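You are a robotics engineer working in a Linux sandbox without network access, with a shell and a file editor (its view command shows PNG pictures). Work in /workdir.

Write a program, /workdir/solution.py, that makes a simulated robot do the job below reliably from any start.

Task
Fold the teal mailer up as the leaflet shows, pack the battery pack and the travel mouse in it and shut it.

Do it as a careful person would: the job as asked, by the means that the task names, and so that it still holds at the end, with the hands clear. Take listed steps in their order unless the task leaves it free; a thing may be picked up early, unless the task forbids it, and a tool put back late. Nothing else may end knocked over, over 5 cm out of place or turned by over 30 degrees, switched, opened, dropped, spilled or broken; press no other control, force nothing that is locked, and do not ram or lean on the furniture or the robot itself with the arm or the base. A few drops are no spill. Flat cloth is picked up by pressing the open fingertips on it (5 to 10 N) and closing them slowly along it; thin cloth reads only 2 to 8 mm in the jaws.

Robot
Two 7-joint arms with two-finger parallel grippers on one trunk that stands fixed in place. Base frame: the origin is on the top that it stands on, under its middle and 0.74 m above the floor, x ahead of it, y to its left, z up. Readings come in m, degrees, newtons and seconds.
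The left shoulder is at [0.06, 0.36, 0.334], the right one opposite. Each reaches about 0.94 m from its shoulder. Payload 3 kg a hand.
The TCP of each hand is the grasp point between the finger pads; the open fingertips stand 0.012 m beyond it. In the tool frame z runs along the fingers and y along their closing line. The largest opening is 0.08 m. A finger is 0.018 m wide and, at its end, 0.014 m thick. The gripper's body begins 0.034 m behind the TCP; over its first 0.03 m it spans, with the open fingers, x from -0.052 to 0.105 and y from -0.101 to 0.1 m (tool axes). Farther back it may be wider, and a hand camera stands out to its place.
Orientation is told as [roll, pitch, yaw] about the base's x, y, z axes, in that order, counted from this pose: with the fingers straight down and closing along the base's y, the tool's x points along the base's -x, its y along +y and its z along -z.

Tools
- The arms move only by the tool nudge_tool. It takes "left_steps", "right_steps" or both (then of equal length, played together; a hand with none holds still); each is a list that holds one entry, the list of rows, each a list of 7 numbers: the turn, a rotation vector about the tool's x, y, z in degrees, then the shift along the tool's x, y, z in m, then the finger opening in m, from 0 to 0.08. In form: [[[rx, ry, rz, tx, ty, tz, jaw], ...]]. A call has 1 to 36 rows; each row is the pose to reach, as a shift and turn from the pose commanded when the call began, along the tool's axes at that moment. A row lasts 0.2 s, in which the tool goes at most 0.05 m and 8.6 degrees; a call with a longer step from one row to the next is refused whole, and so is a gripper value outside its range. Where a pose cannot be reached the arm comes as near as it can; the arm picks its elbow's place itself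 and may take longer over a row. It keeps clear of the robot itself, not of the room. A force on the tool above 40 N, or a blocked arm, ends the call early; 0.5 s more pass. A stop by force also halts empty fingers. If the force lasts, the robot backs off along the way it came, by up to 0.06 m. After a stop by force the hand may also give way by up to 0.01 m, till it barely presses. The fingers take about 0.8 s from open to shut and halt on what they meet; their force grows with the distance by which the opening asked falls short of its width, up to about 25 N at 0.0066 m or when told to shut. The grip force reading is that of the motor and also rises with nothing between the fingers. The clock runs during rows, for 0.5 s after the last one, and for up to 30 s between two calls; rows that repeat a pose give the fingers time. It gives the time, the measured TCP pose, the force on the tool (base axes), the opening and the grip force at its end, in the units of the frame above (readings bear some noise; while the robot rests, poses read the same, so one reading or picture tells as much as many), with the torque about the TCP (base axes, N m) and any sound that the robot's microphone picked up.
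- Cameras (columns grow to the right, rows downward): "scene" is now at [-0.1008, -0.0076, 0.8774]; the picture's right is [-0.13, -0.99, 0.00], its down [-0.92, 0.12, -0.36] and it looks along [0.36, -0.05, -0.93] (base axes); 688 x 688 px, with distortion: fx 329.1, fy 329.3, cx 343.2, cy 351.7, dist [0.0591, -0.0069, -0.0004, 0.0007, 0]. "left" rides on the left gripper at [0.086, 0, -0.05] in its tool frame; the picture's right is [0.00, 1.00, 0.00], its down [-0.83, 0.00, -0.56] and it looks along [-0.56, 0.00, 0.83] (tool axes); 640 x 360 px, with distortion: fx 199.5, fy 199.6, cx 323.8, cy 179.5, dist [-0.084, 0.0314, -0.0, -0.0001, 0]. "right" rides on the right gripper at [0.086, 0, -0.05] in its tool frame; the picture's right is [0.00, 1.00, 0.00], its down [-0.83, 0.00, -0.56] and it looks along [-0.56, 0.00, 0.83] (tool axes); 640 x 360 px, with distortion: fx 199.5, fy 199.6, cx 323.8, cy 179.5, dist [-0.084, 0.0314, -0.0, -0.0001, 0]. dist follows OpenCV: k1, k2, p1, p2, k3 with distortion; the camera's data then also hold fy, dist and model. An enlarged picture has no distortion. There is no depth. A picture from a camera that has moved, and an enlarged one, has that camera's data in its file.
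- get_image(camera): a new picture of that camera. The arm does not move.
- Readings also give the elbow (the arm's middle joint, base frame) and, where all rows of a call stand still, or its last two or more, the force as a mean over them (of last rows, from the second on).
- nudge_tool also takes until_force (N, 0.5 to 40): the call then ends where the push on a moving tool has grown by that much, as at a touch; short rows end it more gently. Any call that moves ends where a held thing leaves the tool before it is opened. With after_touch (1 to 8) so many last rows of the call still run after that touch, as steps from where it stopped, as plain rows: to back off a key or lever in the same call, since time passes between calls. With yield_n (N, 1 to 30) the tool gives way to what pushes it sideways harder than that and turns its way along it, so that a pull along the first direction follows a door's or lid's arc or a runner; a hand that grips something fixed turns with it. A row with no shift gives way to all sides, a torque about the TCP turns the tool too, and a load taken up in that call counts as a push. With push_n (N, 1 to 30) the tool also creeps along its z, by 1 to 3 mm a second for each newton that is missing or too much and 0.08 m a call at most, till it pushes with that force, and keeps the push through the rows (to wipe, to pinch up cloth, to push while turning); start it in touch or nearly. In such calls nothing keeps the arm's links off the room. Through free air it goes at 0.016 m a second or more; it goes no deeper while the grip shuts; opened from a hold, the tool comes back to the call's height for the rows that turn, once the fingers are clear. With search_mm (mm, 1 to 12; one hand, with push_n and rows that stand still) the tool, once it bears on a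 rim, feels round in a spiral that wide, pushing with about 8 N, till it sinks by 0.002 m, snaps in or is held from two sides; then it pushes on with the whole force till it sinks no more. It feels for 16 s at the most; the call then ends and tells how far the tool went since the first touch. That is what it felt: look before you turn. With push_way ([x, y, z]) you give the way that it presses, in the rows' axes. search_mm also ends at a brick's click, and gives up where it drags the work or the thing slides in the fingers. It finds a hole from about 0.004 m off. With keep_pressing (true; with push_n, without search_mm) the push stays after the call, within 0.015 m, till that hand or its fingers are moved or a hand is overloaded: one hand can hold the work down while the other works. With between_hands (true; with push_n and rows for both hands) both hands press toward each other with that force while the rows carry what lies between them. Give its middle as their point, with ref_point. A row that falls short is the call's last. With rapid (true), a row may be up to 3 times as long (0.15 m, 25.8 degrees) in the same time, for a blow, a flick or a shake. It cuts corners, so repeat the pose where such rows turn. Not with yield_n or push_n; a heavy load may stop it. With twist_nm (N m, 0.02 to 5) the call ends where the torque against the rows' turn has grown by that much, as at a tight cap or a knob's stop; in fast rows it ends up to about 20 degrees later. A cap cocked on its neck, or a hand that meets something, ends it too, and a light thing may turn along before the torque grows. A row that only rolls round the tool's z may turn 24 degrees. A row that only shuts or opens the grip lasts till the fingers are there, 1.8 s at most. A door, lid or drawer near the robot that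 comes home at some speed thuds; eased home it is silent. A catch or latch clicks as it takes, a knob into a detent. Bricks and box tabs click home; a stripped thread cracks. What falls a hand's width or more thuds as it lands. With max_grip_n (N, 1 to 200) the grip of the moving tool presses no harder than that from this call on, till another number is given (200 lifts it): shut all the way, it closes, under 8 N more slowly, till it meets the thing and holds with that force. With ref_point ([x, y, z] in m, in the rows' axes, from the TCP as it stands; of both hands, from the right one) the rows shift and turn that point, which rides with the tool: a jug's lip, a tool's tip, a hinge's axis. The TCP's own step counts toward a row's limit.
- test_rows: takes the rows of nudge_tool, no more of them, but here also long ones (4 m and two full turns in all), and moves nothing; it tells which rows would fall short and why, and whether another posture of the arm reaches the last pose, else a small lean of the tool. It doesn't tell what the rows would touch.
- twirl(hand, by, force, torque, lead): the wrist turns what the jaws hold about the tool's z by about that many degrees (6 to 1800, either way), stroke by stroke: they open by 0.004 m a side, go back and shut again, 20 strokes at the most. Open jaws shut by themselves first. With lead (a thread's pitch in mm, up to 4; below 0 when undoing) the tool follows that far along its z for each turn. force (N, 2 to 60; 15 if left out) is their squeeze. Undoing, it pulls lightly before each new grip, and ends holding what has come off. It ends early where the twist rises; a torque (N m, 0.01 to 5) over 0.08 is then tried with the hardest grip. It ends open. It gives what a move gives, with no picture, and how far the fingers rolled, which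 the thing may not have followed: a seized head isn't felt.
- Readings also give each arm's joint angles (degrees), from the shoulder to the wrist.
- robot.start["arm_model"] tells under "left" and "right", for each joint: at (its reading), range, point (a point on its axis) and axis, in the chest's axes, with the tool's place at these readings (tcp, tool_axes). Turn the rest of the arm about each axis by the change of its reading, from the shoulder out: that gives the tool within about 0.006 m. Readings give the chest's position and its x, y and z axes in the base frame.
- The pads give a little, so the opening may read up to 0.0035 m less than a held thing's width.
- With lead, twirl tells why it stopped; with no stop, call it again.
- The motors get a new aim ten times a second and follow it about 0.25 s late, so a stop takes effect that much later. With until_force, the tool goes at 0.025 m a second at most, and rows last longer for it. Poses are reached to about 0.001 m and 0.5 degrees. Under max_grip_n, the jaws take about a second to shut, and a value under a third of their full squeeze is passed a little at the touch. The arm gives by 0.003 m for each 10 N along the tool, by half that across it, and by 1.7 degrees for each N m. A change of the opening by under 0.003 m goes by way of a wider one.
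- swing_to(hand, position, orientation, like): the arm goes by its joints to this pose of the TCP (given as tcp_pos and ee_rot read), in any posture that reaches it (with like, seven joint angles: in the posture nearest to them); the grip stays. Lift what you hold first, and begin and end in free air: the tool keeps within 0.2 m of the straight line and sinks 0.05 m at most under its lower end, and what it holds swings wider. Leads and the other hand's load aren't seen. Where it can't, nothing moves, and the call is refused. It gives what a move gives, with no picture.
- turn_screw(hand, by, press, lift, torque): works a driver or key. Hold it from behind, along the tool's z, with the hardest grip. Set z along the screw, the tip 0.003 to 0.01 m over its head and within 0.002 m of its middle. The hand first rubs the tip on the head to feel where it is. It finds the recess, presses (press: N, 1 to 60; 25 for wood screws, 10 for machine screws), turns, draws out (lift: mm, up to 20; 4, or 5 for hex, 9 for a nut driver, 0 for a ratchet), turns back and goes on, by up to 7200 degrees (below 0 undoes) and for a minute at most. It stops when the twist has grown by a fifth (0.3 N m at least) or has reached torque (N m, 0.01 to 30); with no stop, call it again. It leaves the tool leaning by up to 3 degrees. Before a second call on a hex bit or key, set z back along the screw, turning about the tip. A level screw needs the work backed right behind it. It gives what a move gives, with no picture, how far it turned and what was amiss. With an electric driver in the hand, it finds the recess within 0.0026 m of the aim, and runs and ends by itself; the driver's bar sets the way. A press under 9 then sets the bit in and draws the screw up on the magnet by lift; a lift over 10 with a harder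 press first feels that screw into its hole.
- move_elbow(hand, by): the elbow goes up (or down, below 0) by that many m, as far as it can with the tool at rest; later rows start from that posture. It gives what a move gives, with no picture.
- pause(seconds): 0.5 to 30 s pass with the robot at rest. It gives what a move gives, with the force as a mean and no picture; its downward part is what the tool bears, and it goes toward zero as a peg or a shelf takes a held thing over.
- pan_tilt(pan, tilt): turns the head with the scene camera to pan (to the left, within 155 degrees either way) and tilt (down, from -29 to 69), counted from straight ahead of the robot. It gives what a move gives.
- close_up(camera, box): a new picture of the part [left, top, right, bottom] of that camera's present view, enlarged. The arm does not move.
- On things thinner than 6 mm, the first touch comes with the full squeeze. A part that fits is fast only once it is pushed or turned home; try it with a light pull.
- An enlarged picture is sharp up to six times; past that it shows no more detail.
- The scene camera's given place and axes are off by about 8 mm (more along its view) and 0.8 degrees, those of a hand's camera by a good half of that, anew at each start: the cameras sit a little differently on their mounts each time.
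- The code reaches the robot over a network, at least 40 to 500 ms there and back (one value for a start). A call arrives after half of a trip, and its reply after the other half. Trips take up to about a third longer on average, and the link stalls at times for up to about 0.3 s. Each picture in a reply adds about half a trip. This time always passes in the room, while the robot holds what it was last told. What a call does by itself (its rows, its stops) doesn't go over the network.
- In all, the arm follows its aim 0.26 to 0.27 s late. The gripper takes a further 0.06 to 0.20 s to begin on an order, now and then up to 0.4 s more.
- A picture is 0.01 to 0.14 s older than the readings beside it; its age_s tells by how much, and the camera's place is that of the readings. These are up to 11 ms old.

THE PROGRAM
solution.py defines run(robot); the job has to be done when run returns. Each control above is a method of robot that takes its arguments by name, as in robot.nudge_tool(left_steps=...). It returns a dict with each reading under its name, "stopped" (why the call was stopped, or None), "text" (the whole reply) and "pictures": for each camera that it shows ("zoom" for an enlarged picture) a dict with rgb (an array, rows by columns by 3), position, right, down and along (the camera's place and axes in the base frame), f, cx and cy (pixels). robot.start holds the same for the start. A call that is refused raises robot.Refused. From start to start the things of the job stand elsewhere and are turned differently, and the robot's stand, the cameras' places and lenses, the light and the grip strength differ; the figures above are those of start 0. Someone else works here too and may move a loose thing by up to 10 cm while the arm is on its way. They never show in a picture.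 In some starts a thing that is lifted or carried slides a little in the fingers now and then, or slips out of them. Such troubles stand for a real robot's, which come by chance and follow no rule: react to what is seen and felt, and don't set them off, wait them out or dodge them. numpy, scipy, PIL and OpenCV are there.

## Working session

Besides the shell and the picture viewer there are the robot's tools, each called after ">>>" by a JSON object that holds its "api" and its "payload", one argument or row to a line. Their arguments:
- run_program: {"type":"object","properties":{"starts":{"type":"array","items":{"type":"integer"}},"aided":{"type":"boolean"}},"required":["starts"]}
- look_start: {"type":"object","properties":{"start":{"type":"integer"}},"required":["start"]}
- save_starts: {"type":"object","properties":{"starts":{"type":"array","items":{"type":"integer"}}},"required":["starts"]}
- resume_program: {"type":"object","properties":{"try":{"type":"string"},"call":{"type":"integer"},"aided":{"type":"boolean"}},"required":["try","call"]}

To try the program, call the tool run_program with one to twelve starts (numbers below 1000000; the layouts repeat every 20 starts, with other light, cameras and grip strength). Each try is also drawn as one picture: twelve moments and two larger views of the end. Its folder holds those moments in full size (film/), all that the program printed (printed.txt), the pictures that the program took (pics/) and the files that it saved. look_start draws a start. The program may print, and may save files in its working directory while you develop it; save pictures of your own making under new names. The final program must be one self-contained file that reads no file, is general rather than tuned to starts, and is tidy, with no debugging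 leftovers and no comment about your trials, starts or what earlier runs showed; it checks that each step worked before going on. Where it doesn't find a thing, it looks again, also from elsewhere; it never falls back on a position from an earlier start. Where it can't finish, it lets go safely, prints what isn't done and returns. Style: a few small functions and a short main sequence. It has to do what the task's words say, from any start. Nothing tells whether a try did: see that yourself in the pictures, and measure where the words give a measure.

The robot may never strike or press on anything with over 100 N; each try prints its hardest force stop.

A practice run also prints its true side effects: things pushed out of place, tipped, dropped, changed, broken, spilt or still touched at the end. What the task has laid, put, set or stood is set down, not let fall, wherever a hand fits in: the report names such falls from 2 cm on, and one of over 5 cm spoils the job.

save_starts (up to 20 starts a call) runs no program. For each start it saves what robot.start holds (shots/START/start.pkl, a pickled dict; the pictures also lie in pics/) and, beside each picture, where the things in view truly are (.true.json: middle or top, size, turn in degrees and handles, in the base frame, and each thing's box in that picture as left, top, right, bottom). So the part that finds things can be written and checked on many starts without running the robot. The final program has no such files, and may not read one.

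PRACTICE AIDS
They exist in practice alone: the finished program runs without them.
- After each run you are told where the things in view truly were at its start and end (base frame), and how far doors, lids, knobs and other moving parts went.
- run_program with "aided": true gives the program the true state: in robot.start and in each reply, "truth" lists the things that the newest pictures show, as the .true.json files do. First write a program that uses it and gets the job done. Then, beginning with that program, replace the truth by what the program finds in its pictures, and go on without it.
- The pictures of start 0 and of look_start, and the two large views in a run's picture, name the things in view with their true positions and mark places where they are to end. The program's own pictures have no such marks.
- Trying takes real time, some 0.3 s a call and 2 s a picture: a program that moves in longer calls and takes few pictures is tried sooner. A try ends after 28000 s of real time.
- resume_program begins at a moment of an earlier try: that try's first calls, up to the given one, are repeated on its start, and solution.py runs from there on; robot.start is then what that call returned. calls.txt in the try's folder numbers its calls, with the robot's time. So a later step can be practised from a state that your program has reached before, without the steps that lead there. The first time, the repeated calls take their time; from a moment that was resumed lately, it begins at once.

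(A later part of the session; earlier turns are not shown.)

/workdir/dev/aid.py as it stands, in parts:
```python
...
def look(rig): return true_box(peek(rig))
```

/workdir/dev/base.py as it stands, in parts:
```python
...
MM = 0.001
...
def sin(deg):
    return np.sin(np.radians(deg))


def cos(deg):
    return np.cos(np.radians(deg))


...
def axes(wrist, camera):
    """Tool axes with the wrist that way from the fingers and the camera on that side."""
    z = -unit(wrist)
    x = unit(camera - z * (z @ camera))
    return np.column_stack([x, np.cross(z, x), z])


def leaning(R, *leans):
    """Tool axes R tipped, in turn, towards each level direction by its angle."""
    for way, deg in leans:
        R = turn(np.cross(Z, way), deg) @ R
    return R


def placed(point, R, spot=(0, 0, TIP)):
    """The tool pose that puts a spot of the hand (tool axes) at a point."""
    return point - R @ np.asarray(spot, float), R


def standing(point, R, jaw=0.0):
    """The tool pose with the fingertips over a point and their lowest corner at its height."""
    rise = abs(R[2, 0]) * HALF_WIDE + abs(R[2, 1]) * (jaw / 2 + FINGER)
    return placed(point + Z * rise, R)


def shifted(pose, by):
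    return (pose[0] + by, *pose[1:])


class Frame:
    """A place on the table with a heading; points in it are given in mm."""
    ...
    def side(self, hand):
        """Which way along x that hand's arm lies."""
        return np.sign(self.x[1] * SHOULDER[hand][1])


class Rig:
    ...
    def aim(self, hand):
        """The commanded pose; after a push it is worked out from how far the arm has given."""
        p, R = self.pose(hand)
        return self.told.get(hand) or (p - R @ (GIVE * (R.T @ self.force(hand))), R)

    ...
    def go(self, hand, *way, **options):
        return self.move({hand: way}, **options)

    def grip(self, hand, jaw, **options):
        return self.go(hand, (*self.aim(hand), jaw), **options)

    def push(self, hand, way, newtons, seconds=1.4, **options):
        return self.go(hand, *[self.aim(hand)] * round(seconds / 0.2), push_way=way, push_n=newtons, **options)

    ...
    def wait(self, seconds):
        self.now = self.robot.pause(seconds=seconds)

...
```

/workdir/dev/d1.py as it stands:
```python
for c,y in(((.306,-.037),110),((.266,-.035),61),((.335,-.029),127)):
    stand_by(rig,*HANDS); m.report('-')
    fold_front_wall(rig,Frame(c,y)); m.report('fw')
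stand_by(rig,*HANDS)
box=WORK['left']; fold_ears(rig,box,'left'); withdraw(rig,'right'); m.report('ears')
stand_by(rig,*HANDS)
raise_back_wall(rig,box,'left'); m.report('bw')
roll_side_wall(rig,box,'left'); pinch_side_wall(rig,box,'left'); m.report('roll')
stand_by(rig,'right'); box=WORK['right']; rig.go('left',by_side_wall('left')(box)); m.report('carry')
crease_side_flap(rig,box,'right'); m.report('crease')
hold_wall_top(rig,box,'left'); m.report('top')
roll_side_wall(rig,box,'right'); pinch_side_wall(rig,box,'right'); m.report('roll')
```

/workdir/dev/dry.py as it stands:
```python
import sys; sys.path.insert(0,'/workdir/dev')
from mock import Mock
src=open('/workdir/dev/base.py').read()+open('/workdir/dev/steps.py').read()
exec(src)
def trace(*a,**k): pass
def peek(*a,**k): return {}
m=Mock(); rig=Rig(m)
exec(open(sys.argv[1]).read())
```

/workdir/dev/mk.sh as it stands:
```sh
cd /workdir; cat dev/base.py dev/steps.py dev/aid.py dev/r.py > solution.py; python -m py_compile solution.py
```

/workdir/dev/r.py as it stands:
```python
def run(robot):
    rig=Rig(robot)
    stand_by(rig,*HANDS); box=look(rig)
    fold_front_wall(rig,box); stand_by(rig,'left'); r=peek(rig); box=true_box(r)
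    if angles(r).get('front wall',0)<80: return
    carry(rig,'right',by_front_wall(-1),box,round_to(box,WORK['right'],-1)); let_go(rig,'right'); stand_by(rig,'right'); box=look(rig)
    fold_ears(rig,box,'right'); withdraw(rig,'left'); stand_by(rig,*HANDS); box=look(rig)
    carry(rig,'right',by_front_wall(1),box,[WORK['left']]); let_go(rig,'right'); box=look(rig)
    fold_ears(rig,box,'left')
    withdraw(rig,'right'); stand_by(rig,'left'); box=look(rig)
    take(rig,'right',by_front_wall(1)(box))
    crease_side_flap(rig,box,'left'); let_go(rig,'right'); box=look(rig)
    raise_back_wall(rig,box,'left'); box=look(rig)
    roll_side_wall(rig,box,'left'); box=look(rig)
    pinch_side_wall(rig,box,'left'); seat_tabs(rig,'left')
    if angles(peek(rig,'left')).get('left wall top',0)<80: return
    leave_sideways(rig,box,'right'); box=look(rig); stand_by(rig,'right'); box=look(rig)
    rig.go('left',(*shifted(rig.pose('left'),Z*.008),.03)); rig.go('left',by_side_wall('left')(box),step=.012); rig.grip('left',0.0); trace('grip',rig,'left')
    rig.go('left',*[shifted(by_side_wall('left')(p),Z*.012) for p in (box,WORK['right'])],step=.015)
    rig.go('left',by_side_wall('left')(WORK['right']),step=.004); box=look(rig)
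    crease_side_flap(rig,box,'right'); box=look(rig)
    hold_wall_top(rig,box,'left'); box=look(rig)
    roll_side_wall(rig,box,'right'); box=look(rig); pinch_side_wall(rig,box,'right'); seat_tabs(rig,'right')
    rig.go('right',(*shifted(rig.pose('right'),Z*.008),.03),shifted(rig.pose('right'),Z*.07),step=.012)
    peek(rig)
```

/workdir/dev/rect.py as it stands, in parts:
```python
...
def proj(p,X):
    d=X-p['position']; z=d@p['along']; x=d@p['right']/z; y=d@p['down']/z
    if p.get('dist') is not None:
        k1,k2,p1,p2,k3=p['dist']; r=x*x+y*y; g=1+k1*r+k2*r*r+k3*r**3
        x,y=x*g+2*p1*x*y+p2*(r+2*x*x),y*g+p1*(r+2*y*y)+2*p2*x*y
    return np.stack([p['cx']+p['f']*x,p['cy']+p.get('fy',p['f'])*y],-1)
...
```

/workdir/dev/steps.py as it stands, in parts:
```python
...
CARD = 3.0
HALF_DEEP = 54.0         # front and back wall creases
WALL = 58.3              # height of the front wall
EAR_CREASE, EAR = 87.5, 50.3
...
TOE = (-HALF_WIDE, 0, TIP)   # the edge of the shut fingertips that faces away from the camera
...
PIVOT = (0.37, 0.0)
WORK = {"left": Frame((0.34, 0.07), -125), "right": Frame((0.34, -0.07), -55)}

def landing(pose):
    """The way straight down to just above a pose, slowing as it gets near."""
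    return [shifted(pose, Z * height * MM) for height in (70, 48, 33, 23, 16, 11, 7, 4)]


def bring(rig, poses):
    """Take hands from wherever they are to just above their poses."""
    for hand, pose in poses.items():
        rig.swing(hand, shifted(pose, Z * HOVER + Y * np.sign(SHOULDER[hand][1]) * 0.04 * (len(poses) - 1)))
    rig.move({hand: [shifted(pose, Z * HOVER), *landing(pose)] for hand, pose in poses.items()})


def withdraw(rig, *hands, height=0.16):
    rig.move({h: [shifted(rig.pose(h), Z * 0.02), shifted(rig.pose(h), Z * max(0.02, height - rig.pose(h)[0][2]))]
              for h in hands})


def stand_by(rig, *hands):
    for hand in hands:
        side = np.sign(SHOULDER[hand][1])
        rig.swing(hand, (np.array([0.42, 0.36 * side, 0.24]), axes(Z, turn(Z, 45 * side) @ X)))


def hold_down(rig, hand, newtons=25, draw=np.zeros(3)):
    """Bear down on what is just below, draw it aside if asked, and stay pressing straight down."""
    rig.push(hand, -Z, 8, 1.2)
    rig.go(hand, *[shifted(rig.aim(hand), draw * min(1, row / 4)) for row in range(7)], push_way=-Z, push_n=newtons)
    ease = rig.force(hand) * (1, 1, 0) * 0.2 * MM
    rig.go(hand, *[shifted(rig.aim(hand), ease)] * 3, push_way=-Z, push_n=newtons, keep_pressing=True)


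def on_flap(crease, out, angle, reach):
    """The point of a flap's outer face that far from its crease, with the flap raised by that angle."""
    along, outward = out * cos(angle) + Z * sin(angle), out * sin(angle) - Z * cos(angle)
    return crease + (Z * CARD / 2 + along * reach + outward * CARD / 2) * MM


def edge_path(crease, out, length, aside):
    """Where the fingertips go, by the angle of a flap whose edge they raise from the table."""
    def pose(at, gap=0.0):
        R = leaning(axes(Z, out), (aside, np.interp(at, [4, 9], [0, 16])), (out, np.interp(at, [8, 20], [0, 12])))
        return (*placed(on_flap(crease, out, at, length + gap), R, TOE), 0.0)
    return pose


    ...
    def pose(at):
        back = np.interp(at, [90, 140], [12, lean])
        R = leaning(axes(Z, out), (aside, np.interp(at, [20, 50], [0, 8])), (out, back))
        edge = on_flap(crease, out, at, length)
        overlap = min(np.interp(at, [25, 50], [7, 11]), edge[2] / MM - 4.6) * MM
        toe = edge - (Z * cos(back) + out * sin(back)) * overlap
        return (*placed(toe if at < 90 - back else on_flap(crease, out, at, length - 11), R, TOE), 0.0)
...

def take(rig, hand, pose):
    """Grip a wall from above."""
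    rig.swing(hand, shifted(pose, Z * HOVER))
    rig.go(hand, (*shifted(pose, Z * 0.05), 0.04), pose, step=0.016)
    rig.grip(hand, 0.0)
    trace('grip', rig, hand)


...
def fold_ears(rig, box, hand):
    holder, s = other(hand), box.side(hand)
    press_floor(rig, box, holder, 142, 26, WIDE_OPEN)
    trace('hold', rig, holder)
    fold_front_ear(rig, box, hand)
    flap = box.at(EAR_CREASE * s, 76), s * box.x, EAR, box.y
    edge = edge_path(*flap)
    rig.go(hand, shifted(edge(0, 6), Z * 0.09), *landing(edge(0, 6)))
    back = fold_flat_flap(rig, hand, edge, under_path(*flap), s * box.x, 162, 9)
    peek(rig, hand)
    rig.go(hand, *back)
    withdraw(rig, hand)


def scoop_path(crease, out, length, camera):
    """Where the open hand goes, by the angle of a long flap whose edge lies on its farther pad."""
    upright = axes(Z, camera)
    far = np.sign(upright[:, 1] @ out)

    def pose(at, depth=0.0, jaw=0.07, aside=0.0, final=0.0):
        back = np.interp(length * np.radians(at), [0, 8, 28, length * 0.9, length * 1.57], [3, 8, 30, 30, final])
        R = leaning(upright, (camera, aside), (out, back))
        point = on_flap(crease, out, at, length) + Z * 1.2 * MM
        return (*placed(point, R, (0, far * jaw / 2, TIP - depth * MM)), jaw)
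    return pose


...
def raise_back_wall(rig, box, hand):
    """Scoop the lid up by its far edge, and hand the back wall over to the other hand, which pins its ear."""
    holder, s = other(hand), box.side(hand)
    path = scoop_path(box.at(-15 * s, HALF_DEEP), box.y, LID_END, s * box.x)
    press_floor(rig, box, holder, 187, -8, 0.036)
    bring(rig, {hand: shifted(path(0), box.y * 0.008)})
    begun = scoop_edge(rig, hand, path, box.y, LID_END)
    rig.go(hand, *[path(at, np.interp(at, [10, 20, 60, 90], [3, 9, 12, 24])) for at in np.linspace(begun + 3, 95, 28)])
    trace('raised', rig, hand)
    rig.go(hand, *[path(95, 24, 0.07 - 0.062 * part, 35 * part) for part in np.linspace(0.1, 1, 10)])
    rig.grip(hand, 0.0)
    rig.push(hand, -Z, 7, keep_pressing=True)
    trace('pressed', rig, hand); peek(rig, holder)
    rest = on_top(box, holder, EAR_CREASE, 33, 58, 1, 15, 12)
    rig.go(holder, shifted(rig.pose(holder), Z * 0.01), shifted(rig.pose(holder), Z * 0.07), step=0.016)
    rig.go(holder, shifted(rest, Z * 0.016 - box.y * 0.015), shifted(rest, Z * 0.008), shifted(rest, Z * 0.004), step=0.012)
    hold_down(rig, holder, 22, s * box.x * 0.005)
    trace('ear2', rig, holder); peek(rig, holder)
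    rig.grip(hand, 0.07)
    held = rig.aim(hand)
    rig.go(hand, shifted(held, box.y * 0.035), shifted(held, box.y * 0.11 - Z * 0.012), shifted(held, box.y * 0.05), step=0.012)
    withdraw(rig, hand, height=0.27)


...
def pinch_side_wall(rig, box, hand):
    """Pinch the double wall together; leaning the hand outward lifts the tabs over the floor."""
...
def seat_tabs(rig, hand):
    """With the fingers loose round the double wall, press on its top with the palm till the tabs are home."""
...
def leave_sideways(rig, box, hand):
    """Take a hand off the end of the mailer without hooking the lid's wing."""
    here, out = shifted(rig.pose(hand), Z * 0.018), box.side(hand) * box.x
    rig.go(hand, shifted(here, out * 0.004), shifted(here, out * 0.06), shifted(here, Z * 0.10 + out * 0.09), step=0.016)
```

```bash
cd /workdir && python - <<'EOF'
s=open('dev/steps.py').read()
a=s.index('def hold_down('); b=s.index('def on_flap(')
s=s[:a]+'''def hold_down(rig, hand, newtons=25, draw=np.zeros(3)):
    """Bear down on what is just below, draw it aside if asked, and stay pressing."""
    rig.push(hand, -Z, 8, 1.2)
    rig.go(hand, *[shifted(rig.aim(hand), draw * min(1, row / 4)) for row in range(7)],
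           push_way=-Z, push_n=newtons, keep_pressing=True)


'''+s[b:]
a=s.index('def edge_path('); b=s.index('def take(')
s=s[:a]+'''class Flap:
    """A short flap that lies flat, and where the shut fingertips go, by its angle, to fold it."""

    def __init__(self, crease, out, length, aside):
        self.crease, self.out, self.length, self.aside = crease, out, length, aside

    def at_edge(self, at, gap=0.0):
        R = leaning(axes(Z, self.out), (self.aside, np.interp(at, [4, 9], [0, 16])),
                    (self.out, np.interp(at, [8, 20], [0, 12])))
        return (*placed(on_flap(self.crease, self.out, at, self.length + gap), R, TOE), 0.0)

    def under(self, at, lowest=4.6, aside=8, lean=12):
        back = np.interp(at, [90, 140], [12, lean])
        R = leaning(axes(Z, self.out), (self.aside, np.interp(at, [20, 50], [0, aside])), (self.out, back))
        edge = on_flap(self.crease, self.out, at, self.length)
        overlap = min(np.interp(at, [25, 50], [7, 11]), edge[2] / MM - lowest) * MM
        toe = edge - (Z * cos(back) + self.out * sin(back)) * overlap
        if at >= 90 - back:
            toe = on_flap(self.crease, self.out, at, self.length - 11)
        return (*placed(toe, R, TOE), 0.0)


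def lift_from_table(rig, hand, flap, push):
    """Raise a flap's edge by friction till its crease takes a set, then get the fingertips under it."""
    rig.go(hand, shifted(flap.at_edge(0, 6), Z * 0.8 * MM), shifted(flap.at_edge(0, 2), Z * 0.2 * MM), step=0.0012)
    rig.push(hand, -flap.out, push)
    trace('push', rig, hand)
    slip = (rig.aim(hand)[0] - flap.at_edge(0)[0]) * (1, 1, 0)
    angles = (0, 0, 1, 2, 3, *np.arange(4, 9.5, 0.5), 10.5, 12, 14, 16, 18, *range(20, 45, 3))
    rig.go(hand, *[shifted(flap.at_edge(at, -min(at / 15, 0.6)), slip) for at in angles], push_way=-flap.out, push_n=push)
    trace('lifted', rig, hand)
    before = shifted(flap.under(10), flap.out * 0.008)
    rig.go(hand, shifted(rig.pose(hand), flap.out * 0.022), shifted(before, Z * 0.008), shifted(before, Z * 0.003), before, step=0.008)
    return rig.go(hand, *[flap.under(at) for at in (10, 15, 20, 25, 30)], until_force=14)


def lift_overhang(rig, hand, flap):
    """Raise a flap whose edge sticks out beyond the table."""
    start = flap.under(0, -7)
    rig.go(hand, shifted(start, flap.out * 0.008), shifted(start, flap.out * 0.003), step=0.003)
    rig.push(hand, -flap.out, 5, 1.6)
    trace('push', rig, hand)
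    slip = rig.aim(hand)[0] - start[0]
    rig.go(hand, *[shifted(flap.under(at, -7), slip) for at in range(2, 22, 2)], push_way=-flap.out, push_n=5)
    trace('lifted', rig, hand)


def fold_front_wall(rig, box):
    worker, holder = "left", "right"
    s = box.side(worker)
    flap = Flap(box.at(28 * s, -HALF_DEEP), -box.y, WALL, -s * box.x)
    way = [shifted(flap.under(at, aside=-8, lean=25), s * box.x * np.interp(at, [70, 125], [0, 32]) * MM)
           for at in np.linspace(36, 151, 19)]
    rest = standing(box.at(36 * s, 28, CARD), leaning(axes(Z, box.y), (-s * box.x, 8), (box.y, 12)))
    bring(rig, {holder: (*rest, 0.0), worker: flap.at_edge(0, 6)})
    hold_down(rig, holder)
    if lift_from_table(rig, worker, flap, 12):
        rig.go(worker, *way)
        trace('folded', rig, worker); peek(rig, worker)
        rig.wait(25)
        rig.go(worker, *way[-3:2:-2])
    withdraw(rig, worker, holder)


'''+s[b:]
a=s.index("    flap = box.at(EAR_CREASE * s, 76)"); b=s.index("def scoop_path(")
s=s[:a]+'''    flap = Flap(box.at(EAR_CREASE * s, 76), s * box.x, EAR, box.y)
    beside = shifted(flap.under(0), flap.out * 0.008)
    rig.go(hand, shifted(beside, Z * 0.09), *landing(beside))
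    lift_overhang(rig, hand, flap)
    way = [flap.under(at) for at in np.linspace(32, 162, 20)]
    rig.go(hand, *way)
    peek(rig, hand)
    rig.go(hand, *way[-3:6:-2])
    withdraw(rig, hand)


'''+s[b:]
s=s.replace('''    hold_down(rig, holder, 22, s * box.x * 0.005)
''','''    hold_down(rig, holder, 14, s * box.x * 0.005)
''').replace('''    rig.grip(hand, 0.07)
    held''','''    rig.grip(hand, 0.07)
    rig.push(holder, -Z, 20, 1.0, keep_pressing=True)
    trace('ear3', rig, holder); peek(rig, holder)
    held''')
s=s.replace('WORK = {"left": Frame((0.34, 0.07), -125), "right": Frame((0.34, -0.07), -55)}','WORK = {"left": Frame((0.365, 0.07), -125), "right": Frame((0.365, -0.07), -55)}')
open('dev/steps.py','w').write(s)
s=open('dev/r.py').read()
s=s.replace('''    pinch_side_wall(rig,box,'left'); seat_tabs(rig,'left')
    if angles(peek(rig,'left')).get('left wall top',0)<80: return
    leave_sideways(rig,box,'right'); box=look(rig); stand_by(rig,'right'); box=look(rig)
''','''    pinch_side_wall(rig,box,'left'); leave_sideways(rig,box,'right'); box=look(rig); seat_tabs(rig,'left')
    if angles(peek(rig,'left')).get('left wall top',0)<80: return
    stand_by(rig,'right'); box=look(rig)
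''')
open('dev/r.py','w').write(s)
EOF
sh dev/mk.sh; python dev/dry.py dev/d1.py | grep -v load; python - <<'EOF'
import pickle,glob,sys,numpy as np,cv2
sys.path.insert(0,'/workdir/dev')
print(open('/workdir/dev/rect.py').read()); print(glob.glob('/workdir/shots/*')[:30])
EOF
```

```text
-          t   6 n2 | l err0 q4<160 q5 0..0 q6 46..46 q7 -135..-135 ey0.36 | r err0 q4<160 q5 -0..-0 q6 46..46 q7 -135..-135 ey0.36 gap1000
fw         t  67 n16 | l err0 q4<146 q5 -7..56 q6 14..48 q7 -163..-109 ey0.29 | r err0 q4<170 q5 -75..-8 q6 -21..9 q7 41..106 ey0.33 gap9
-          t  73 n18 | l err0 q4<160 q5 0..0 q6 46..46 q7 -135..-135 ey0.36 | r err0 q4<160 q5 -0..-0 q6 46..46 q7 -135..-135 ey0.36 gap1000
fw         t 134 n32 | l err0 q4<135 q5 -15..21 q6 20..52 q7 -176..-139 ey0.24 | r err27 q4<161 q5 -32..2 q6 -3..21 q7 99..118 ey0.28 gap9
-          t 140 n34 | l err0 q4<160 q5 0..0 q6 46..46 q7 -135..-135 ey0.36 | r err0 q4<160 q5 -0..-0 q6 46..46 q7 -135..-135 ey0.36 gap245
fw         t 201 n48 | l err0 q4<149 q5 -3..71 q6 12..45 q7 -162..-100 ey0.30 | r err0 q4<165 q5 27..76 q6 -19..12 q7 -52..-3 ey0.31 gap9
ears       t 254 n66 | l err0 q4<167 q5 -18..32 q6 4..49 q7 -153..-7 ey0.37 | r err0 q4<160 q5 -0..0 q6 5..46 q7 -135..-94 ey0.36 gap7
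bw         t 311 n89 | l err0 q4<160 q5 0..48 q6 38..92 q7 -135..-80 ey0.36 | r err0 q4<167 q5 -86..-0 q6 -0..46 q7 -135..-16 ey0.36 gap23
roll       t 334 n97 | l err0 q4<155 q5 -0..32 q6 10..46 q7 -54..-0 ey0.35 gap9
carry      t 340 n99 | l err0 q4<153 q5 8..18 q6 10..14 q7 1..78 ey0.25 | r err0 q4<160 q5 -0..-0 q6 46..46 q7 -135..-135 ey0.36 gap1000
crease     t 360 n107 | l err0 q4<148 q5 6..16 q6 13..19 q7 79..86 ey0.23 | r err0 q4<145 q5 32..47 q6 49..71 q7 23..35 ey0.40 gap72
top        t 368 n111 | l err0 q4<161 q5 -20..6 q6 5..21 q7 87..108 ey0.27 gap185
roll       t 391 n119 | r err0 q4<155 q5 -0..32 q6 10..46 q7 -54..-0 ey0.35 gap8
import pickle,numpy as np,cv2,glob,sys
from PIL import Image,ImageDraw
def proj(p,X):
    d=X-p['position']; z=d@p['along']; x=d@p['right']/z; y=d@p['down']/z
    if p.get('dist') is not None:
        k1,k2,p1,p2,k3=p['dist']; r=x*x+y*y; g=1+k1*r+k2*r*r+k3*r**3
        x,y=x*g+2*p1*x*y+p2*(r+2*x*x),y*g+p1*(r+2*y*y)+2*p2*x*y
    return np.stack([p['cx']+p['f']*x,p['cy']+p.get('fy',p['f'])*y],-1)
if __name__=='__main__':
    d='runs/006_start8'; o=np.array([0.313,-0.104,0.003]); a=np.radians(91)
    M=np.array([[np.cos(a),-np.sin(a),0],[np.sin(a),np.cos(a),0],[0,0,1]])
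    s=0.00025; xs=np.arange(-.23,.23,s); ys=np.arange(.29,-.13,-s); X,Y=np.meshgrid(xs,ys)
    P=np.stack([X,Y,0*X],-1)@M.T+o; out=None
    for n in ['a']+[f'z{i}' for i in range(8)]:
        p=pickle.load(open(f'{d}/{n}.pkl','rb')); uv=proj(p,P).astype(np.float32); h,w=p['rgb'].shape[:2]
        im=cv2.remap(p['rgb'],uv[...,0],uv[...,1],cv2.INTER_CUBIC); ok=(uv[...,0]>1)&(uv[...,0]<w-2)&(uv[...,1]>1)&(uv[...,1]<h-2)
        if out is None: out=im
        else: out[ok]=im[ok]
    np.save('dev/rect.npy',out)
    I=Image.fromarray(out); D=ImageDraw.Draw(I)
    for x in np.arange(-.22,.23,.02): D.line([((x+.23)/s,0),((x+.23)/s,12)],fill='red'); D.text(((x+.23)/s,14),'%d'%round(x*1000),fill='black')
    for y in np.arange(-.12,.29,.02): D.line([(0,(.29-y)/s),(12,(.29-y)/s)],fill='red'); D.text((14,(.29-y)/s),'%d'%round(y*1000),fill='black')
    I.save('pics/rect.png')

['/workdir/shots/3', '/workdir/shots/8', '/workdir/shots/5', '/workdir/shots/17', '/workdir/shots/9', '/workdir/shots/2', '/workdir/shots/11', '/workdir/shots/13', '/workdir/shots/6', '/workdir/shots/14', '/workdir/shots/19', '/workdir/shots/7', '/workdir/shots/0', '/workdir/shots/10', '/workdir/shots/18', '/workdir/shots/15', '/workdir/shots/12', '/workdir/shots/16', '/workdir/shots/4', '/workdir/shots/1']
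```

```bash
cd /workdir && cat > dev/top.py <<'EOF'
import pickle,sys,numpy as np,cv2
sys.path.insert(0,'/workdir/dev')
from rect import proj
from PIL import Image,ImageDraw
def top(p,s=.004,x=(-.25,.75),y=(-.85,.85),z=0):
    xs=np.arange(x[1],x[0],-s); ys=np.arange(y[1],y[0],-s); Y,X=np.meshgrid(ys,xs)
    uv=proj(p,np.stack([X,Y,0*X+z],-1)).astype(np.float32)
    I=Image.fromarray(cv2.remap(p['rgb'],uv[...,0],uv[...,1],cv2.INTER_LINEAR)); D=ImageDraw.Draw(I)
    for g in np.arange(-.2,.71,.1):
        D.line([(0,(x[1]-g)/s),(6,(x[1]-g)/s)],fill='red'); D.line([(I.width/2-3,(x[1]-g)/s),(I.width/2+3,(x[1]-g)/s)],fill='red'); D.text((8,(x[1]-g)/s-5),'%.1f'%g,fill='yellow')
    for g in np.arange(-.8,.81,.2): D.line([((y[1]-g)/s,0),((y[1]-g)/s,6)],fill='red'); D.text(((y[1]-g)/s-8,7),'%.1f'%g,fill='yellow')
    return I
if __name__=='__main__':
    L=[top(pickle.load(open(f'/workdir/shots/{n}/start.pkl','rb'))['pictures']['scene']) for n in sys.argv[1:]]
    w,h=L[0].size; W=Image.new('RGB',(3*w,h*((len(L)+2)//3)))
    for i,I in enumerate(L): ImageDraw.Draw(I).text((w-30,h-14),sys.argv[1+i],fill='red'); W.paste(I,(i%3*w,i//3*h))
    W.save('/workdir/pics/m.png')
EOF
python dev/top.py 0 7 4 15 16 6 14 3 11
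```

```text
(no output)
```

View /workdir/pics/m.png

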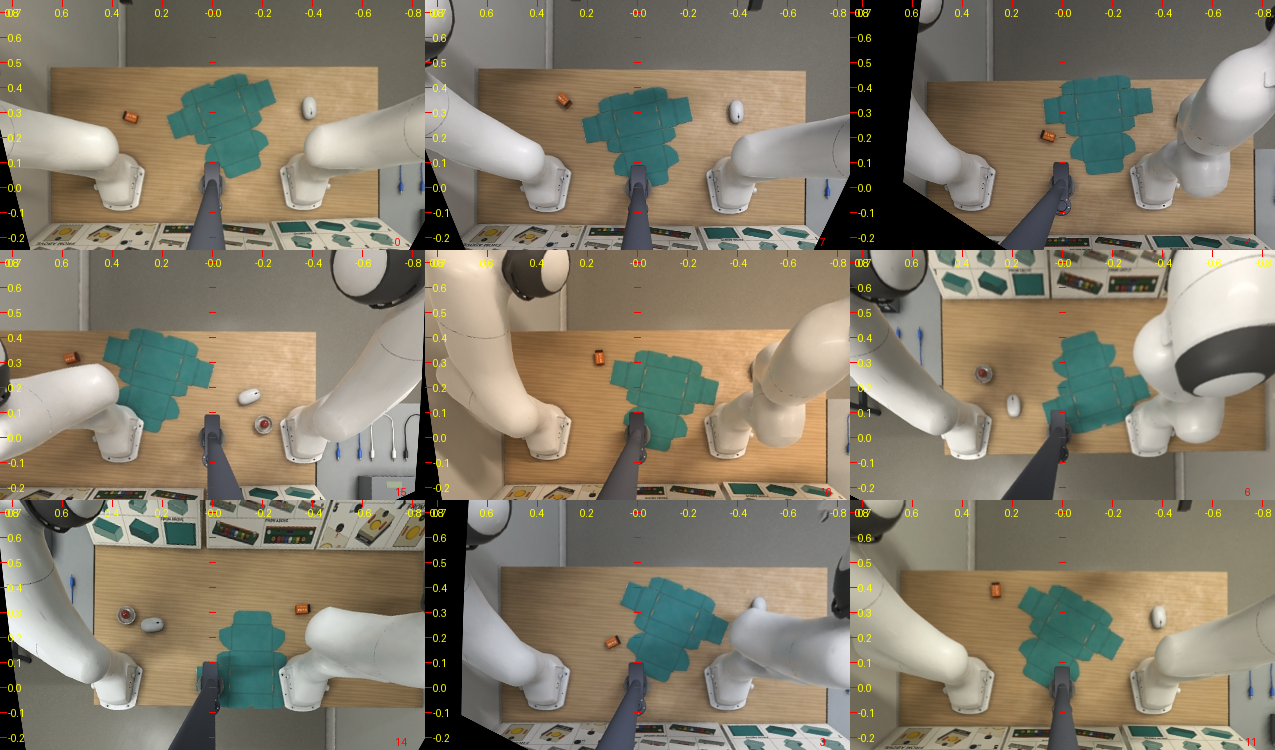

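```bash
cd /workdir && sed -i 's/Frame((0.365, /Frame((0.37, /g' dev/steps.py && sh dev/mk.sh
```

```text
(no output)
```

>>> {"api": "run_program", "payload": {
  "starts": [0,20],
  "aided": true
}}

```text
start 0: the program ran to its end; ended at 410 s after 164 calls; force stops 0; side effects: mailer left side is still touched; mailer left inner is still touched; mailer left roll is still touched; picture: runs/057_start0/film.png
truly, at the start (base frame, m): teal mailer middle [0.306, -0.037, 0.002], turned 110.0 degrees; battery pack middle [0.272, 0.32, 0.008], turned -108.0 degrees; teal mailer inside top [0.302, -0.038, 0.003], turned 110.0 degrees; travel mouse middle [0.305, -0.38, 0.013], turned 96.0 degrees; teal mailer right front ear middle [0.346, 0.095, 0.002], turned to -0.0 degrees (shut 90.0, open 0.0); teal mailer front wall middle [0.384, -0.009, 0.002], turned to 0.0 degrees (shut 90.0, open 0.0); teal mailer left inner wall middle [0.369, -0.212, 0.002], turned to 0.0 degrees (shut 90.0, open 0.0); teal mailer right wall top middle [0.254, 0.107, 0.002], turned to 0.0 degrees (shut 90.0, open 0.0); teal mailer right inner wall middle [0.243, 0.138, 0.002], turned to 0.0 degrees (shut 90.0, open 0.0); teal mailer right outer wall middle [0.265, 0.076, 0.002], turned to -0.0 degrees (shut 90.0, open 0.0); teal mailer left wall top middle [0.358, -0.181, 0.002], turned to 0.0 degrees (shut 90.0, open 0.0); teal mailer left front ear middle [0.421, -0.114, 0.002], turned to -0.0 degrees (shut 90.0, open 0.0); teal mailer left outer wall middle [0.347, -0.15, 0.002], turned to -0.0 degrees (shut 90.0, open 0.0)
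truly, at the end (base frame, m): teal mailer middle [0.363, 0.073, 0.002], turned -122.0 degrees; battery pack middle [0.272, 0.32, 0.008], turned -108.0 degrees; teal mailer inside top [0.367, 0.071, 0.003], turned -122.0 degrees; travel mouse middle [0.305, -0.38, 0.013], turned 96.0 degrees; teal mailer left inner wall middle [0.407, 0.142, 0.034], turned to 102.0 degrees (shut 90.0, open 0.0); teal mailer left outer wall middle [0.412, 0.15, 0.031], turned to 89.7 degrees (shut 90.0, open 0.0); teal mailer left front ear middle [0.383, 0.164, 0.031], turned to 89.5 degrees (shut 90.0, open 0.0); teal mailer left wall top middle [0.41, 0.147, 0.062], turned to 71.5 degrees (shut 90.0, open 0.0); teal mailer left back ear middle [0.439, 0.129, 0.033], turned to 89.5 degrees (shut 90.0, open 0.0); teal mailer front wall middle [0.316, 0.103, 0.031], turned to 86.3 degrees (shut 90.0, open 0.0); teal mailer back wall middle [0.412, 0.042, 0.031], turned to 82.2 degrees (shut 90.0, open 0.0); teal mailer left lid wing middle [0.479, 0.12, 0.112], turned to 0.7 degrees (shut 90.0, open 0.0); teal mailer right lid wing middle [0.371, -0.051, 0.112], turned to 1.1 degrees (shut 90.0, open 0.0); teal mailer lid middle [0.425, 0.034, 0.111], turned to -4.6 degrees (shut 90.0, open 0.0); teal mailer right front ear middle [0.289, 0.015, 0.031], turned to 86.1 degrees (shut 90.0, open 0.0); teal mailer right back ear middle [0.345, -0.02, 0.033], turned to 86.9 degrees (shut 90.0, open 0.0)
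truly, parts that move: teal mailer right front ear turns from 90 (shut) to 0 (open) degrees: -0 at the start, -27.4 to 161.8 on the way, 86.1 at the end; teal mailer front wall turns from 90 (shut) to 0 (open) degrees: 0 at the start, 0 to 146.1 on the way, 86.3 at the end; teal mailer left inner wall turns from 90 (shut) to 0 (open) degrees: 0 at the start, 0 to 110.6 on the way, 102 at the end; teal mailer right wall top turns from 90 (shut) to 0 (open) degrees: 0 at the start, -0.4 to 0.3 on the way, -0.3 at the end; teal mailer right inner wall turns from 90 (shut) to 0 (open) degrees: 0 at the start, 0 to 0.4 on the way, 0.3 at the end; teal mailer right outer wall turns from 90 (shut) to 0 (open) degrees: -0 at the start, -0.9 to 1 on the way, 0.8 at the end; teal mailer left wall top turns from 90 (shut) to 0 (open) degrees: 0 at the start, -0.2 to 99.2 on the way, 71.5 at the end; teal mailer left front ear turns from 90 (shut) to 0 (open) degrees: -0 at the start, -27.4 to 162.6 on the way, 89.5 at the end
1502, 0.0417] d[-0.8 -1.  -0.4] F[-0.1, -2.7, -0.2] g0.0146 q[-12  21  36 154  -5  11  -5]
  p29 l FW=87 LFE=89 LIW=94 LOW=89 LWT=76 RBE=109 RFE=86  @[0.362, 0.071, 0.002] -121.0 tilt0
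sq t=374 l p[0.3991, 0.1491, 0.0422] d[-1.1 -2.   1.2] F[-1.0, -3.3, 7.8] g0.0136 q[ 13  17  14 154 -18  10  12]
  p30 l FW=87 LFE=89 LIW=97 LOW=89 LWT=74 RBE=109 RFE=86  @[0.362, 0.071, 0.002] -121.0 tilt0
jaw t=377 l p[0.395, 0.1458, 0.0404] d[-1.7  0.2 -0.6] F[0.2, 1.0, 0.2] g0.0244 q[ 17  17  11 154 -20  10  16]
  p31 l FW=87 LFE=89 LIW=82 LOW=88 LWT=76 RBE=109 RFE=86  @[0.362, 0.071, 0.002] -121.0 tilt0
jaw t=381 l p[0.399, 0.15, 0.0416] d[-1.3 -1.2 -0.7] F[-0.5, -4.2, 0.5] g0.0149 q[-15  22  38 154  -2  11  -8]
  p32 l FW=87 LFE=89 LIW=97 LOW=89 LWT=74 RBE=111 RFE=86  @[0.362, 0.07, 0.002] -121.0 tilt0
sq t=384 l p[0.3989, 0.1489, 0.0426] d[-1.3 -2.2  1.6] F[-5.2, -5.0, 8.0] g0.0126 q[ 14  17  13 154 -17  10  12]
  p33 l FW=87 LFE=89 LIW=100 LOW=89 LWT=73 RBE=110 RFE=86  @[0.362, 0.07, 0.002] -121.0 tilt0
jaw t=387 l p[0.3962, 0.145, 0.0408] d[-0.5 -0.6 -0.2] F[0.3, 0.2, -0.2] g0.0243 q[ 18  17  11 154 -19  10  15]
  p34 l FW=86 LFE=89 LIW=87 LOW=88 LWT=71 RBE=110 RFE=86  @[0.363, 0.07, 0.002] -121.0 tilt0
jaw t=391 l p[0.399, 0.1496, 0.0411] d[-1.3 -1.6 -1.2] F[-2.0, -2.0, 0.6] g0.0139 q[-15  22  38 154  -1  11  -9]
  p35 l FW=86 LFE=89 LIW=105 LOW=90 LWT=70 RBE=112 RFE=86  @[0.362, 0.069, 0.002] -121.0 tilt0
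sq t=394 l p[0.3998, 0.1499, 0.0421] d[-0.4 -1.2  1.1] F[-0.6, -2.0, 2.7] g0.009 q[ 17  17  11 154 -18  10  13]
  p36 l FW=86 LFE=90 LIW=111 LOW=90 LWT=70 RBE=111 RFE=86  @[0.363, 0.07, 0.002] -121.0 tilt0
  p37 s BW=82 FW=86 LFE=90 LIW=110 LOW=90 LWT=70 lid=-5 RBE=87 RFE=86  @[0.362, 0.071, 0.002] -122.0 tilt0
loose t=402 l p[0.4008, 0.1511, 0.0374] d[0.6 0.  0.4] F[0.9, -0.4, 2.0] g0.014 q[ 17  18  10 154 -19   9  13]
  p38 l BW=82 FW=86 LFE=90 LIW=102 LOW=90 LWT=71 lid=-5 RBE=87 RFE=86  @[0.364, 0.074, 0.002] -122.0 tilt0
palm t=405 l p[0.4005, 0.1504, 0.03] d[-0.3  0.3  2.9] F[-2.0, 1.9, 9.6] g0.0145 q[ 19  19   8 153 -20   8  14]
  p39 l BW=82 FW=86 LFE=90 LIW=102 LOW=90 LWT=71 lid=-5 RBE=87 RFE=86  @[0.363, 0.073, 0.002] -122.0 tilt0
palm t=408 l p[0.4008, 0.1503, 0.0297] d[-0.8  0.6  7.8] F[-5.1, 3.6, 26.1] g0.0145 q[ 19  19   8 153 -20   8  14]
  p40 l BW=82 FW=86 LFE=90 LIW=102 LOW=90 LWT=71 lid=-5 RBE=87 RFE=86  @[0.363, 0.073, 0.002] -122.0 tilt0
  p41 l BW=82 FW=86 LFE=90 LIW=102 LOW=90 LWT=71 lid=-5 RBE=87 RFE=86  @[0.363, 0.073, 0.002] -122.0 tilt0

start 20: the program ran to its end; ended at 483 s after 199 calls; force stops 0; side effects: mailer left roll is still touched; picture: runs/057_start20/film.png
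truly, at the start (base frame, m): teal mailer middle [0.306, -0.037, 0.002], turned 110.0 degrees; battery pack middle [0.272, 0.32, 0.008], turned -108.0 degrees; teal mailer inside top [0.302, -0.038, 0.003], turned 110.0 degrees; travel mouse middle [0.305, -0.38, 0.013], turned 96.0 degrees; teal mailer left inner wall middle [0.369, -0.212, 0.002], turned to 0.0 degrees (shut 90.0, open 0.0); teal mailer left wall top middle [0.358, -0.181, 0.002], turned to 0.0 degrees (shut 90.0, open 0.0); teal mailer left outer wall middle [0.347, -0.15, 0.002], turned to -0.0 degrees (shut 90.0, open 0.0); teal mailer left front ear middle [0.421, -0.114, 0.002], turned to -0.0 degrees (shut 90.0, open 0.0); teal mailer left back ear middle [0.266, -0.17, 0.002], turned to 0.0 degrees (shut 90.0, open 0.0); teal mailer front wall middle [0.384, -0.009, 0.002], turned to 0.0 degrees (shut 90.0, open 0.0); teal mailer left lid wing middle [0.184, -0.188, 0.002], turned to 0.0 degrees (shut 90.0, open 0.0); teal mailer right front ear middle [0.346, 0.095, 0.002], turned to -0.0 degrees (shut 90.0, open 0.0); teal mailer back wall middle [0.227, -0.065, 0.002], turned to -0.0 degrees (shut 90.0, open 0.0)
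truly, at the end (base frame, m): teal mailer middle [0.371, -0.074, 0.002], turned -55.0 degrees; battery pack middle [0.272, 0.32, 0.008], turned -108.0 degrees; teal mailer inside top [0.374, -0.072, 0.003], turned -55.0 degrees; travel mouse middle [0.305, -0.38, 0.013], turned 96.0 degrees; teal mailer right wall top middle [0.421, -0.146, 0.062], turned to 69.8 degrees (shut 90.0, open 0.0); teal mailer left wall top middle [0.322, -0.003, 0.061], turned to 89.5 degrees (shut 90.0, open 0.0); teal mailer left outer wall middle [0.319, 0.0, 0.031], turned to 90.5 degrees (shut 90.0, open 0.0); teal mailer left inner wall middle [0.324, -0.006, 0.031], turned to 89.8 degrees (shut 90.0, open 0.0); teal mailer left front ear middle [0.295, -0.021, 0.031], turned to 91.0 degrees (shut 90.0, open 0.0); teal mailer right inner wall middle [0.419, -0.143, 0.034], turned to 108.3 degrees (shut 90.0, open 0.0); teal mailer right outer wall middle [0.423, -0.149, 0.031], turned to 89.7 degrees (shut 90.0, open 0.0); teal mailer right front ear middle [0.395, -0.164, 0.031], turned to 89.5 degrees (shut 90.0, open 0.0); teal mailer left back ear middle [0.388, 0.045, 0.025], turned to 87.9 degrees (shut 90.0, open 0.0); teal mailer right back ear middle [0.489, -0.1, 0.025], turned to 87.6 degrees (shut 90.0, open 0.0); teal mailer front wall middle [0.325, -0.106, 0.031], turned to 85.7 degrees (shut 90.0, open 0.0); teal mailer back wall middle [0.44, -0.026, 0.002], turned to 0.0 degrees (shut 90.0, open 0.0)
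truly, parts that move: teal mailer left inner wall turns from 90 (shut) to 0 (open) degrees: 0 at the start, 0 to 106.4 on the way, 89.8 at the end; teal mailer left wall top turns from 90 (shut) to 0 (open) degrees: 0 at the start, -0.3 to 99.4 on the way, 89.5 at the end; teal mailer left outer wall turns from 90 (shut) to 0 (open) degrees: -0 at the start, -0 to 90.6 on the way, 90.5 at the end; teal mailer left front ear turns from 90 (shut) to 0 (open) degrees: -0 at the start, -27 to 162.4 on the way, 91 at the end; teal mailer left back ear turns from 90 (shut) to 0 (open) degrees: 0 at the start, -0.5 to 165.1 on the way, 87.9 at the end; teal mailer front wall turns from 90 (shut) to 0 (open) degrees: 0 at the start, 0 to 146 on the way, 85.7 at the end; teal mailer left lid wing turns from 90 (shut) to 0 (open) degrees: 0 at the start, 0 to 1.3 on the way, 1.1 at the end; teal mailer right front ear turns from 90 (shut) to 0 (open) degrees: -0 at the start, -27 to 161.9 on the way, 89.5 at the end
   2  21 154  -2  24  -5]
  p42 r FW=86 LBE=88 LFE=91 LIW=90 LOW=91 LWT=89 RBE=88 RFE=89 RIW=3 ROW=87 RWT=4  @[0.371, -0.073, 0.002] -55.0 tilt0
over t=452 r p[0.4021, -0.1336, 0.0746] d[ 0.6  0.8 -0. ] F[-0.1, 0.0, 1.3] g0.0603 q[ 12  12  19 153 -12  16   7]
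  p43 r FW=86 LBE=88 LFE=91 LIW=90 LOW=90 LWT=89 RBE=88 RFE=89 RIW=10 ROW=90 RWT=81  @[0.371, -0.073, 0.002] -55.0 tilt0
STOP 455.8 stopped in row 11 (right hand): the held thing left the tool; the commanded pose is now the measured one
145 t=457 r p[0.4066, -0.1399, 0.0413] d[ 1.5 -0.4  1.7] F[2.1, -1.5, 1.9] g0.0332 q[ 16  18  12 152 -20  11  12]
  p44 r FW=86 LBE=88 LFE=91 LIW=90 LOW=90 LWT=89 RBE=88 RFE=92 RIW=45 ROW=90 RWT=98  @[0.371, -0.073, 0.002] -55.0 tilt0
  p45 s FW=86 LBE=88 LFE=91 LIW=90 LOW=90 LWT=89 RBE=88 RFE=92 RIW=45 ROW=90 RWT=98  @[0.371, -0.073, 0.002] -55.0 tilt0
STOP 460.1 stopped in row 4 (right hand): the held thing left the tool; the commanded pose is now the measured one
jaw t=462 r p[0.4091, -0.1449, 0.041] d[ 0.1 -0.2  0. ] F[-1.5, 1.1, 0.9] g0.0244 q[ 15  18  13 152 -20  11  11]
  p46 r FW=86 LBE=88 LFE=91 LIW=90 LOW=91 LWT=89 RBE=88 RFE=90 RIW=58 ROW=90 RWT=99  @[0.37, -0.073, 0.002] -55.0 tilt0
jaw t=466 r p[0.413, -0.1501, 0.0432] d[ 0.2 -0.   1.2] F[-2.3, 1.8, 3.8] g0.0131 q[ -6  20  31 152  -6  12  -6]
  p47 r FW=86 LBE=88 LFE=91 LIW=90 LOW=90 LWT=89 RBE=88 RFE=89 RIW=99 ROW=89 RWT=74  @[0.371, -0.073, 0.002] -55.0 tilt0
sq t=469 r p[0.4136, -0.1511, 0.0429] d[ 0.9 -1.1  1.9] F[1.8, -0.9, 4.3] g0.0093 q[ 14  18  12 152 -19  11  10]
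  p48 r FW=86 LBE=88 LFE=91 LIW=90 LOW=90 LWT=89 RBE=88 RFE=90 RIW=108 ROW=90 RWT=73  @[0.371, -0.074, 0.002] -55.0 tilt0
loose t=472 r p[0.4125, -0.1502, 0.0366] d[-0.2 -0.2 -0.4] F[-0.6, 0.2, 0.5] g0.013 q[ 16  19  11 152 -20  10  11]
  p49 r FW=86 LBE=88 LFE=91 LIW=90 LOW=90 LWT=89 RBE=88 RFE=90 RIW=109 ROW=90 RWT=70  @[0.371, -0.074, 0.002] -55.0 tilt0
palm t=475 r p[0.4129, -0.15, 0.03] d[-0.5 -0.3  2.6] F[-3.3, -1.8, 8.7] g0.013 q[ 17  20   9 151 -21   9  12]
  p50 r FW=86 LBE=88 LFE=91 LIW=90 LOW=90 LWT=90 RBE=88 RFE=90 RIW=108 ROW=90 RWT=70  @[0.371, -0.074, 0.002] -55.0 tilt0
palm t=479 r p[0.4133, -0.1499, 0.0298] d[-1.4 -0.7  7.9] F[-8.9, -4.5, 26.1] g0.013 q[ 17  20   9 151 -21   8  12]
  p51 r FW=86 LBE=88 LFE=91 LIW=90 LOW=90 LWT=90 RBE=88 RFE=90 RIW=108 ROW=90 RWT=70  @[0.371, -0.074, 0.002] -55.0 tilt0
  p52 s FW=86 LBE=88 LFE=91 LIW=90 LOW=90 LWT=90 RBE=88 RFE=90 RIW=108 ROW=90 RWT=70  @[0.371, -0.074, 0.002] -55.0 tilt0
```

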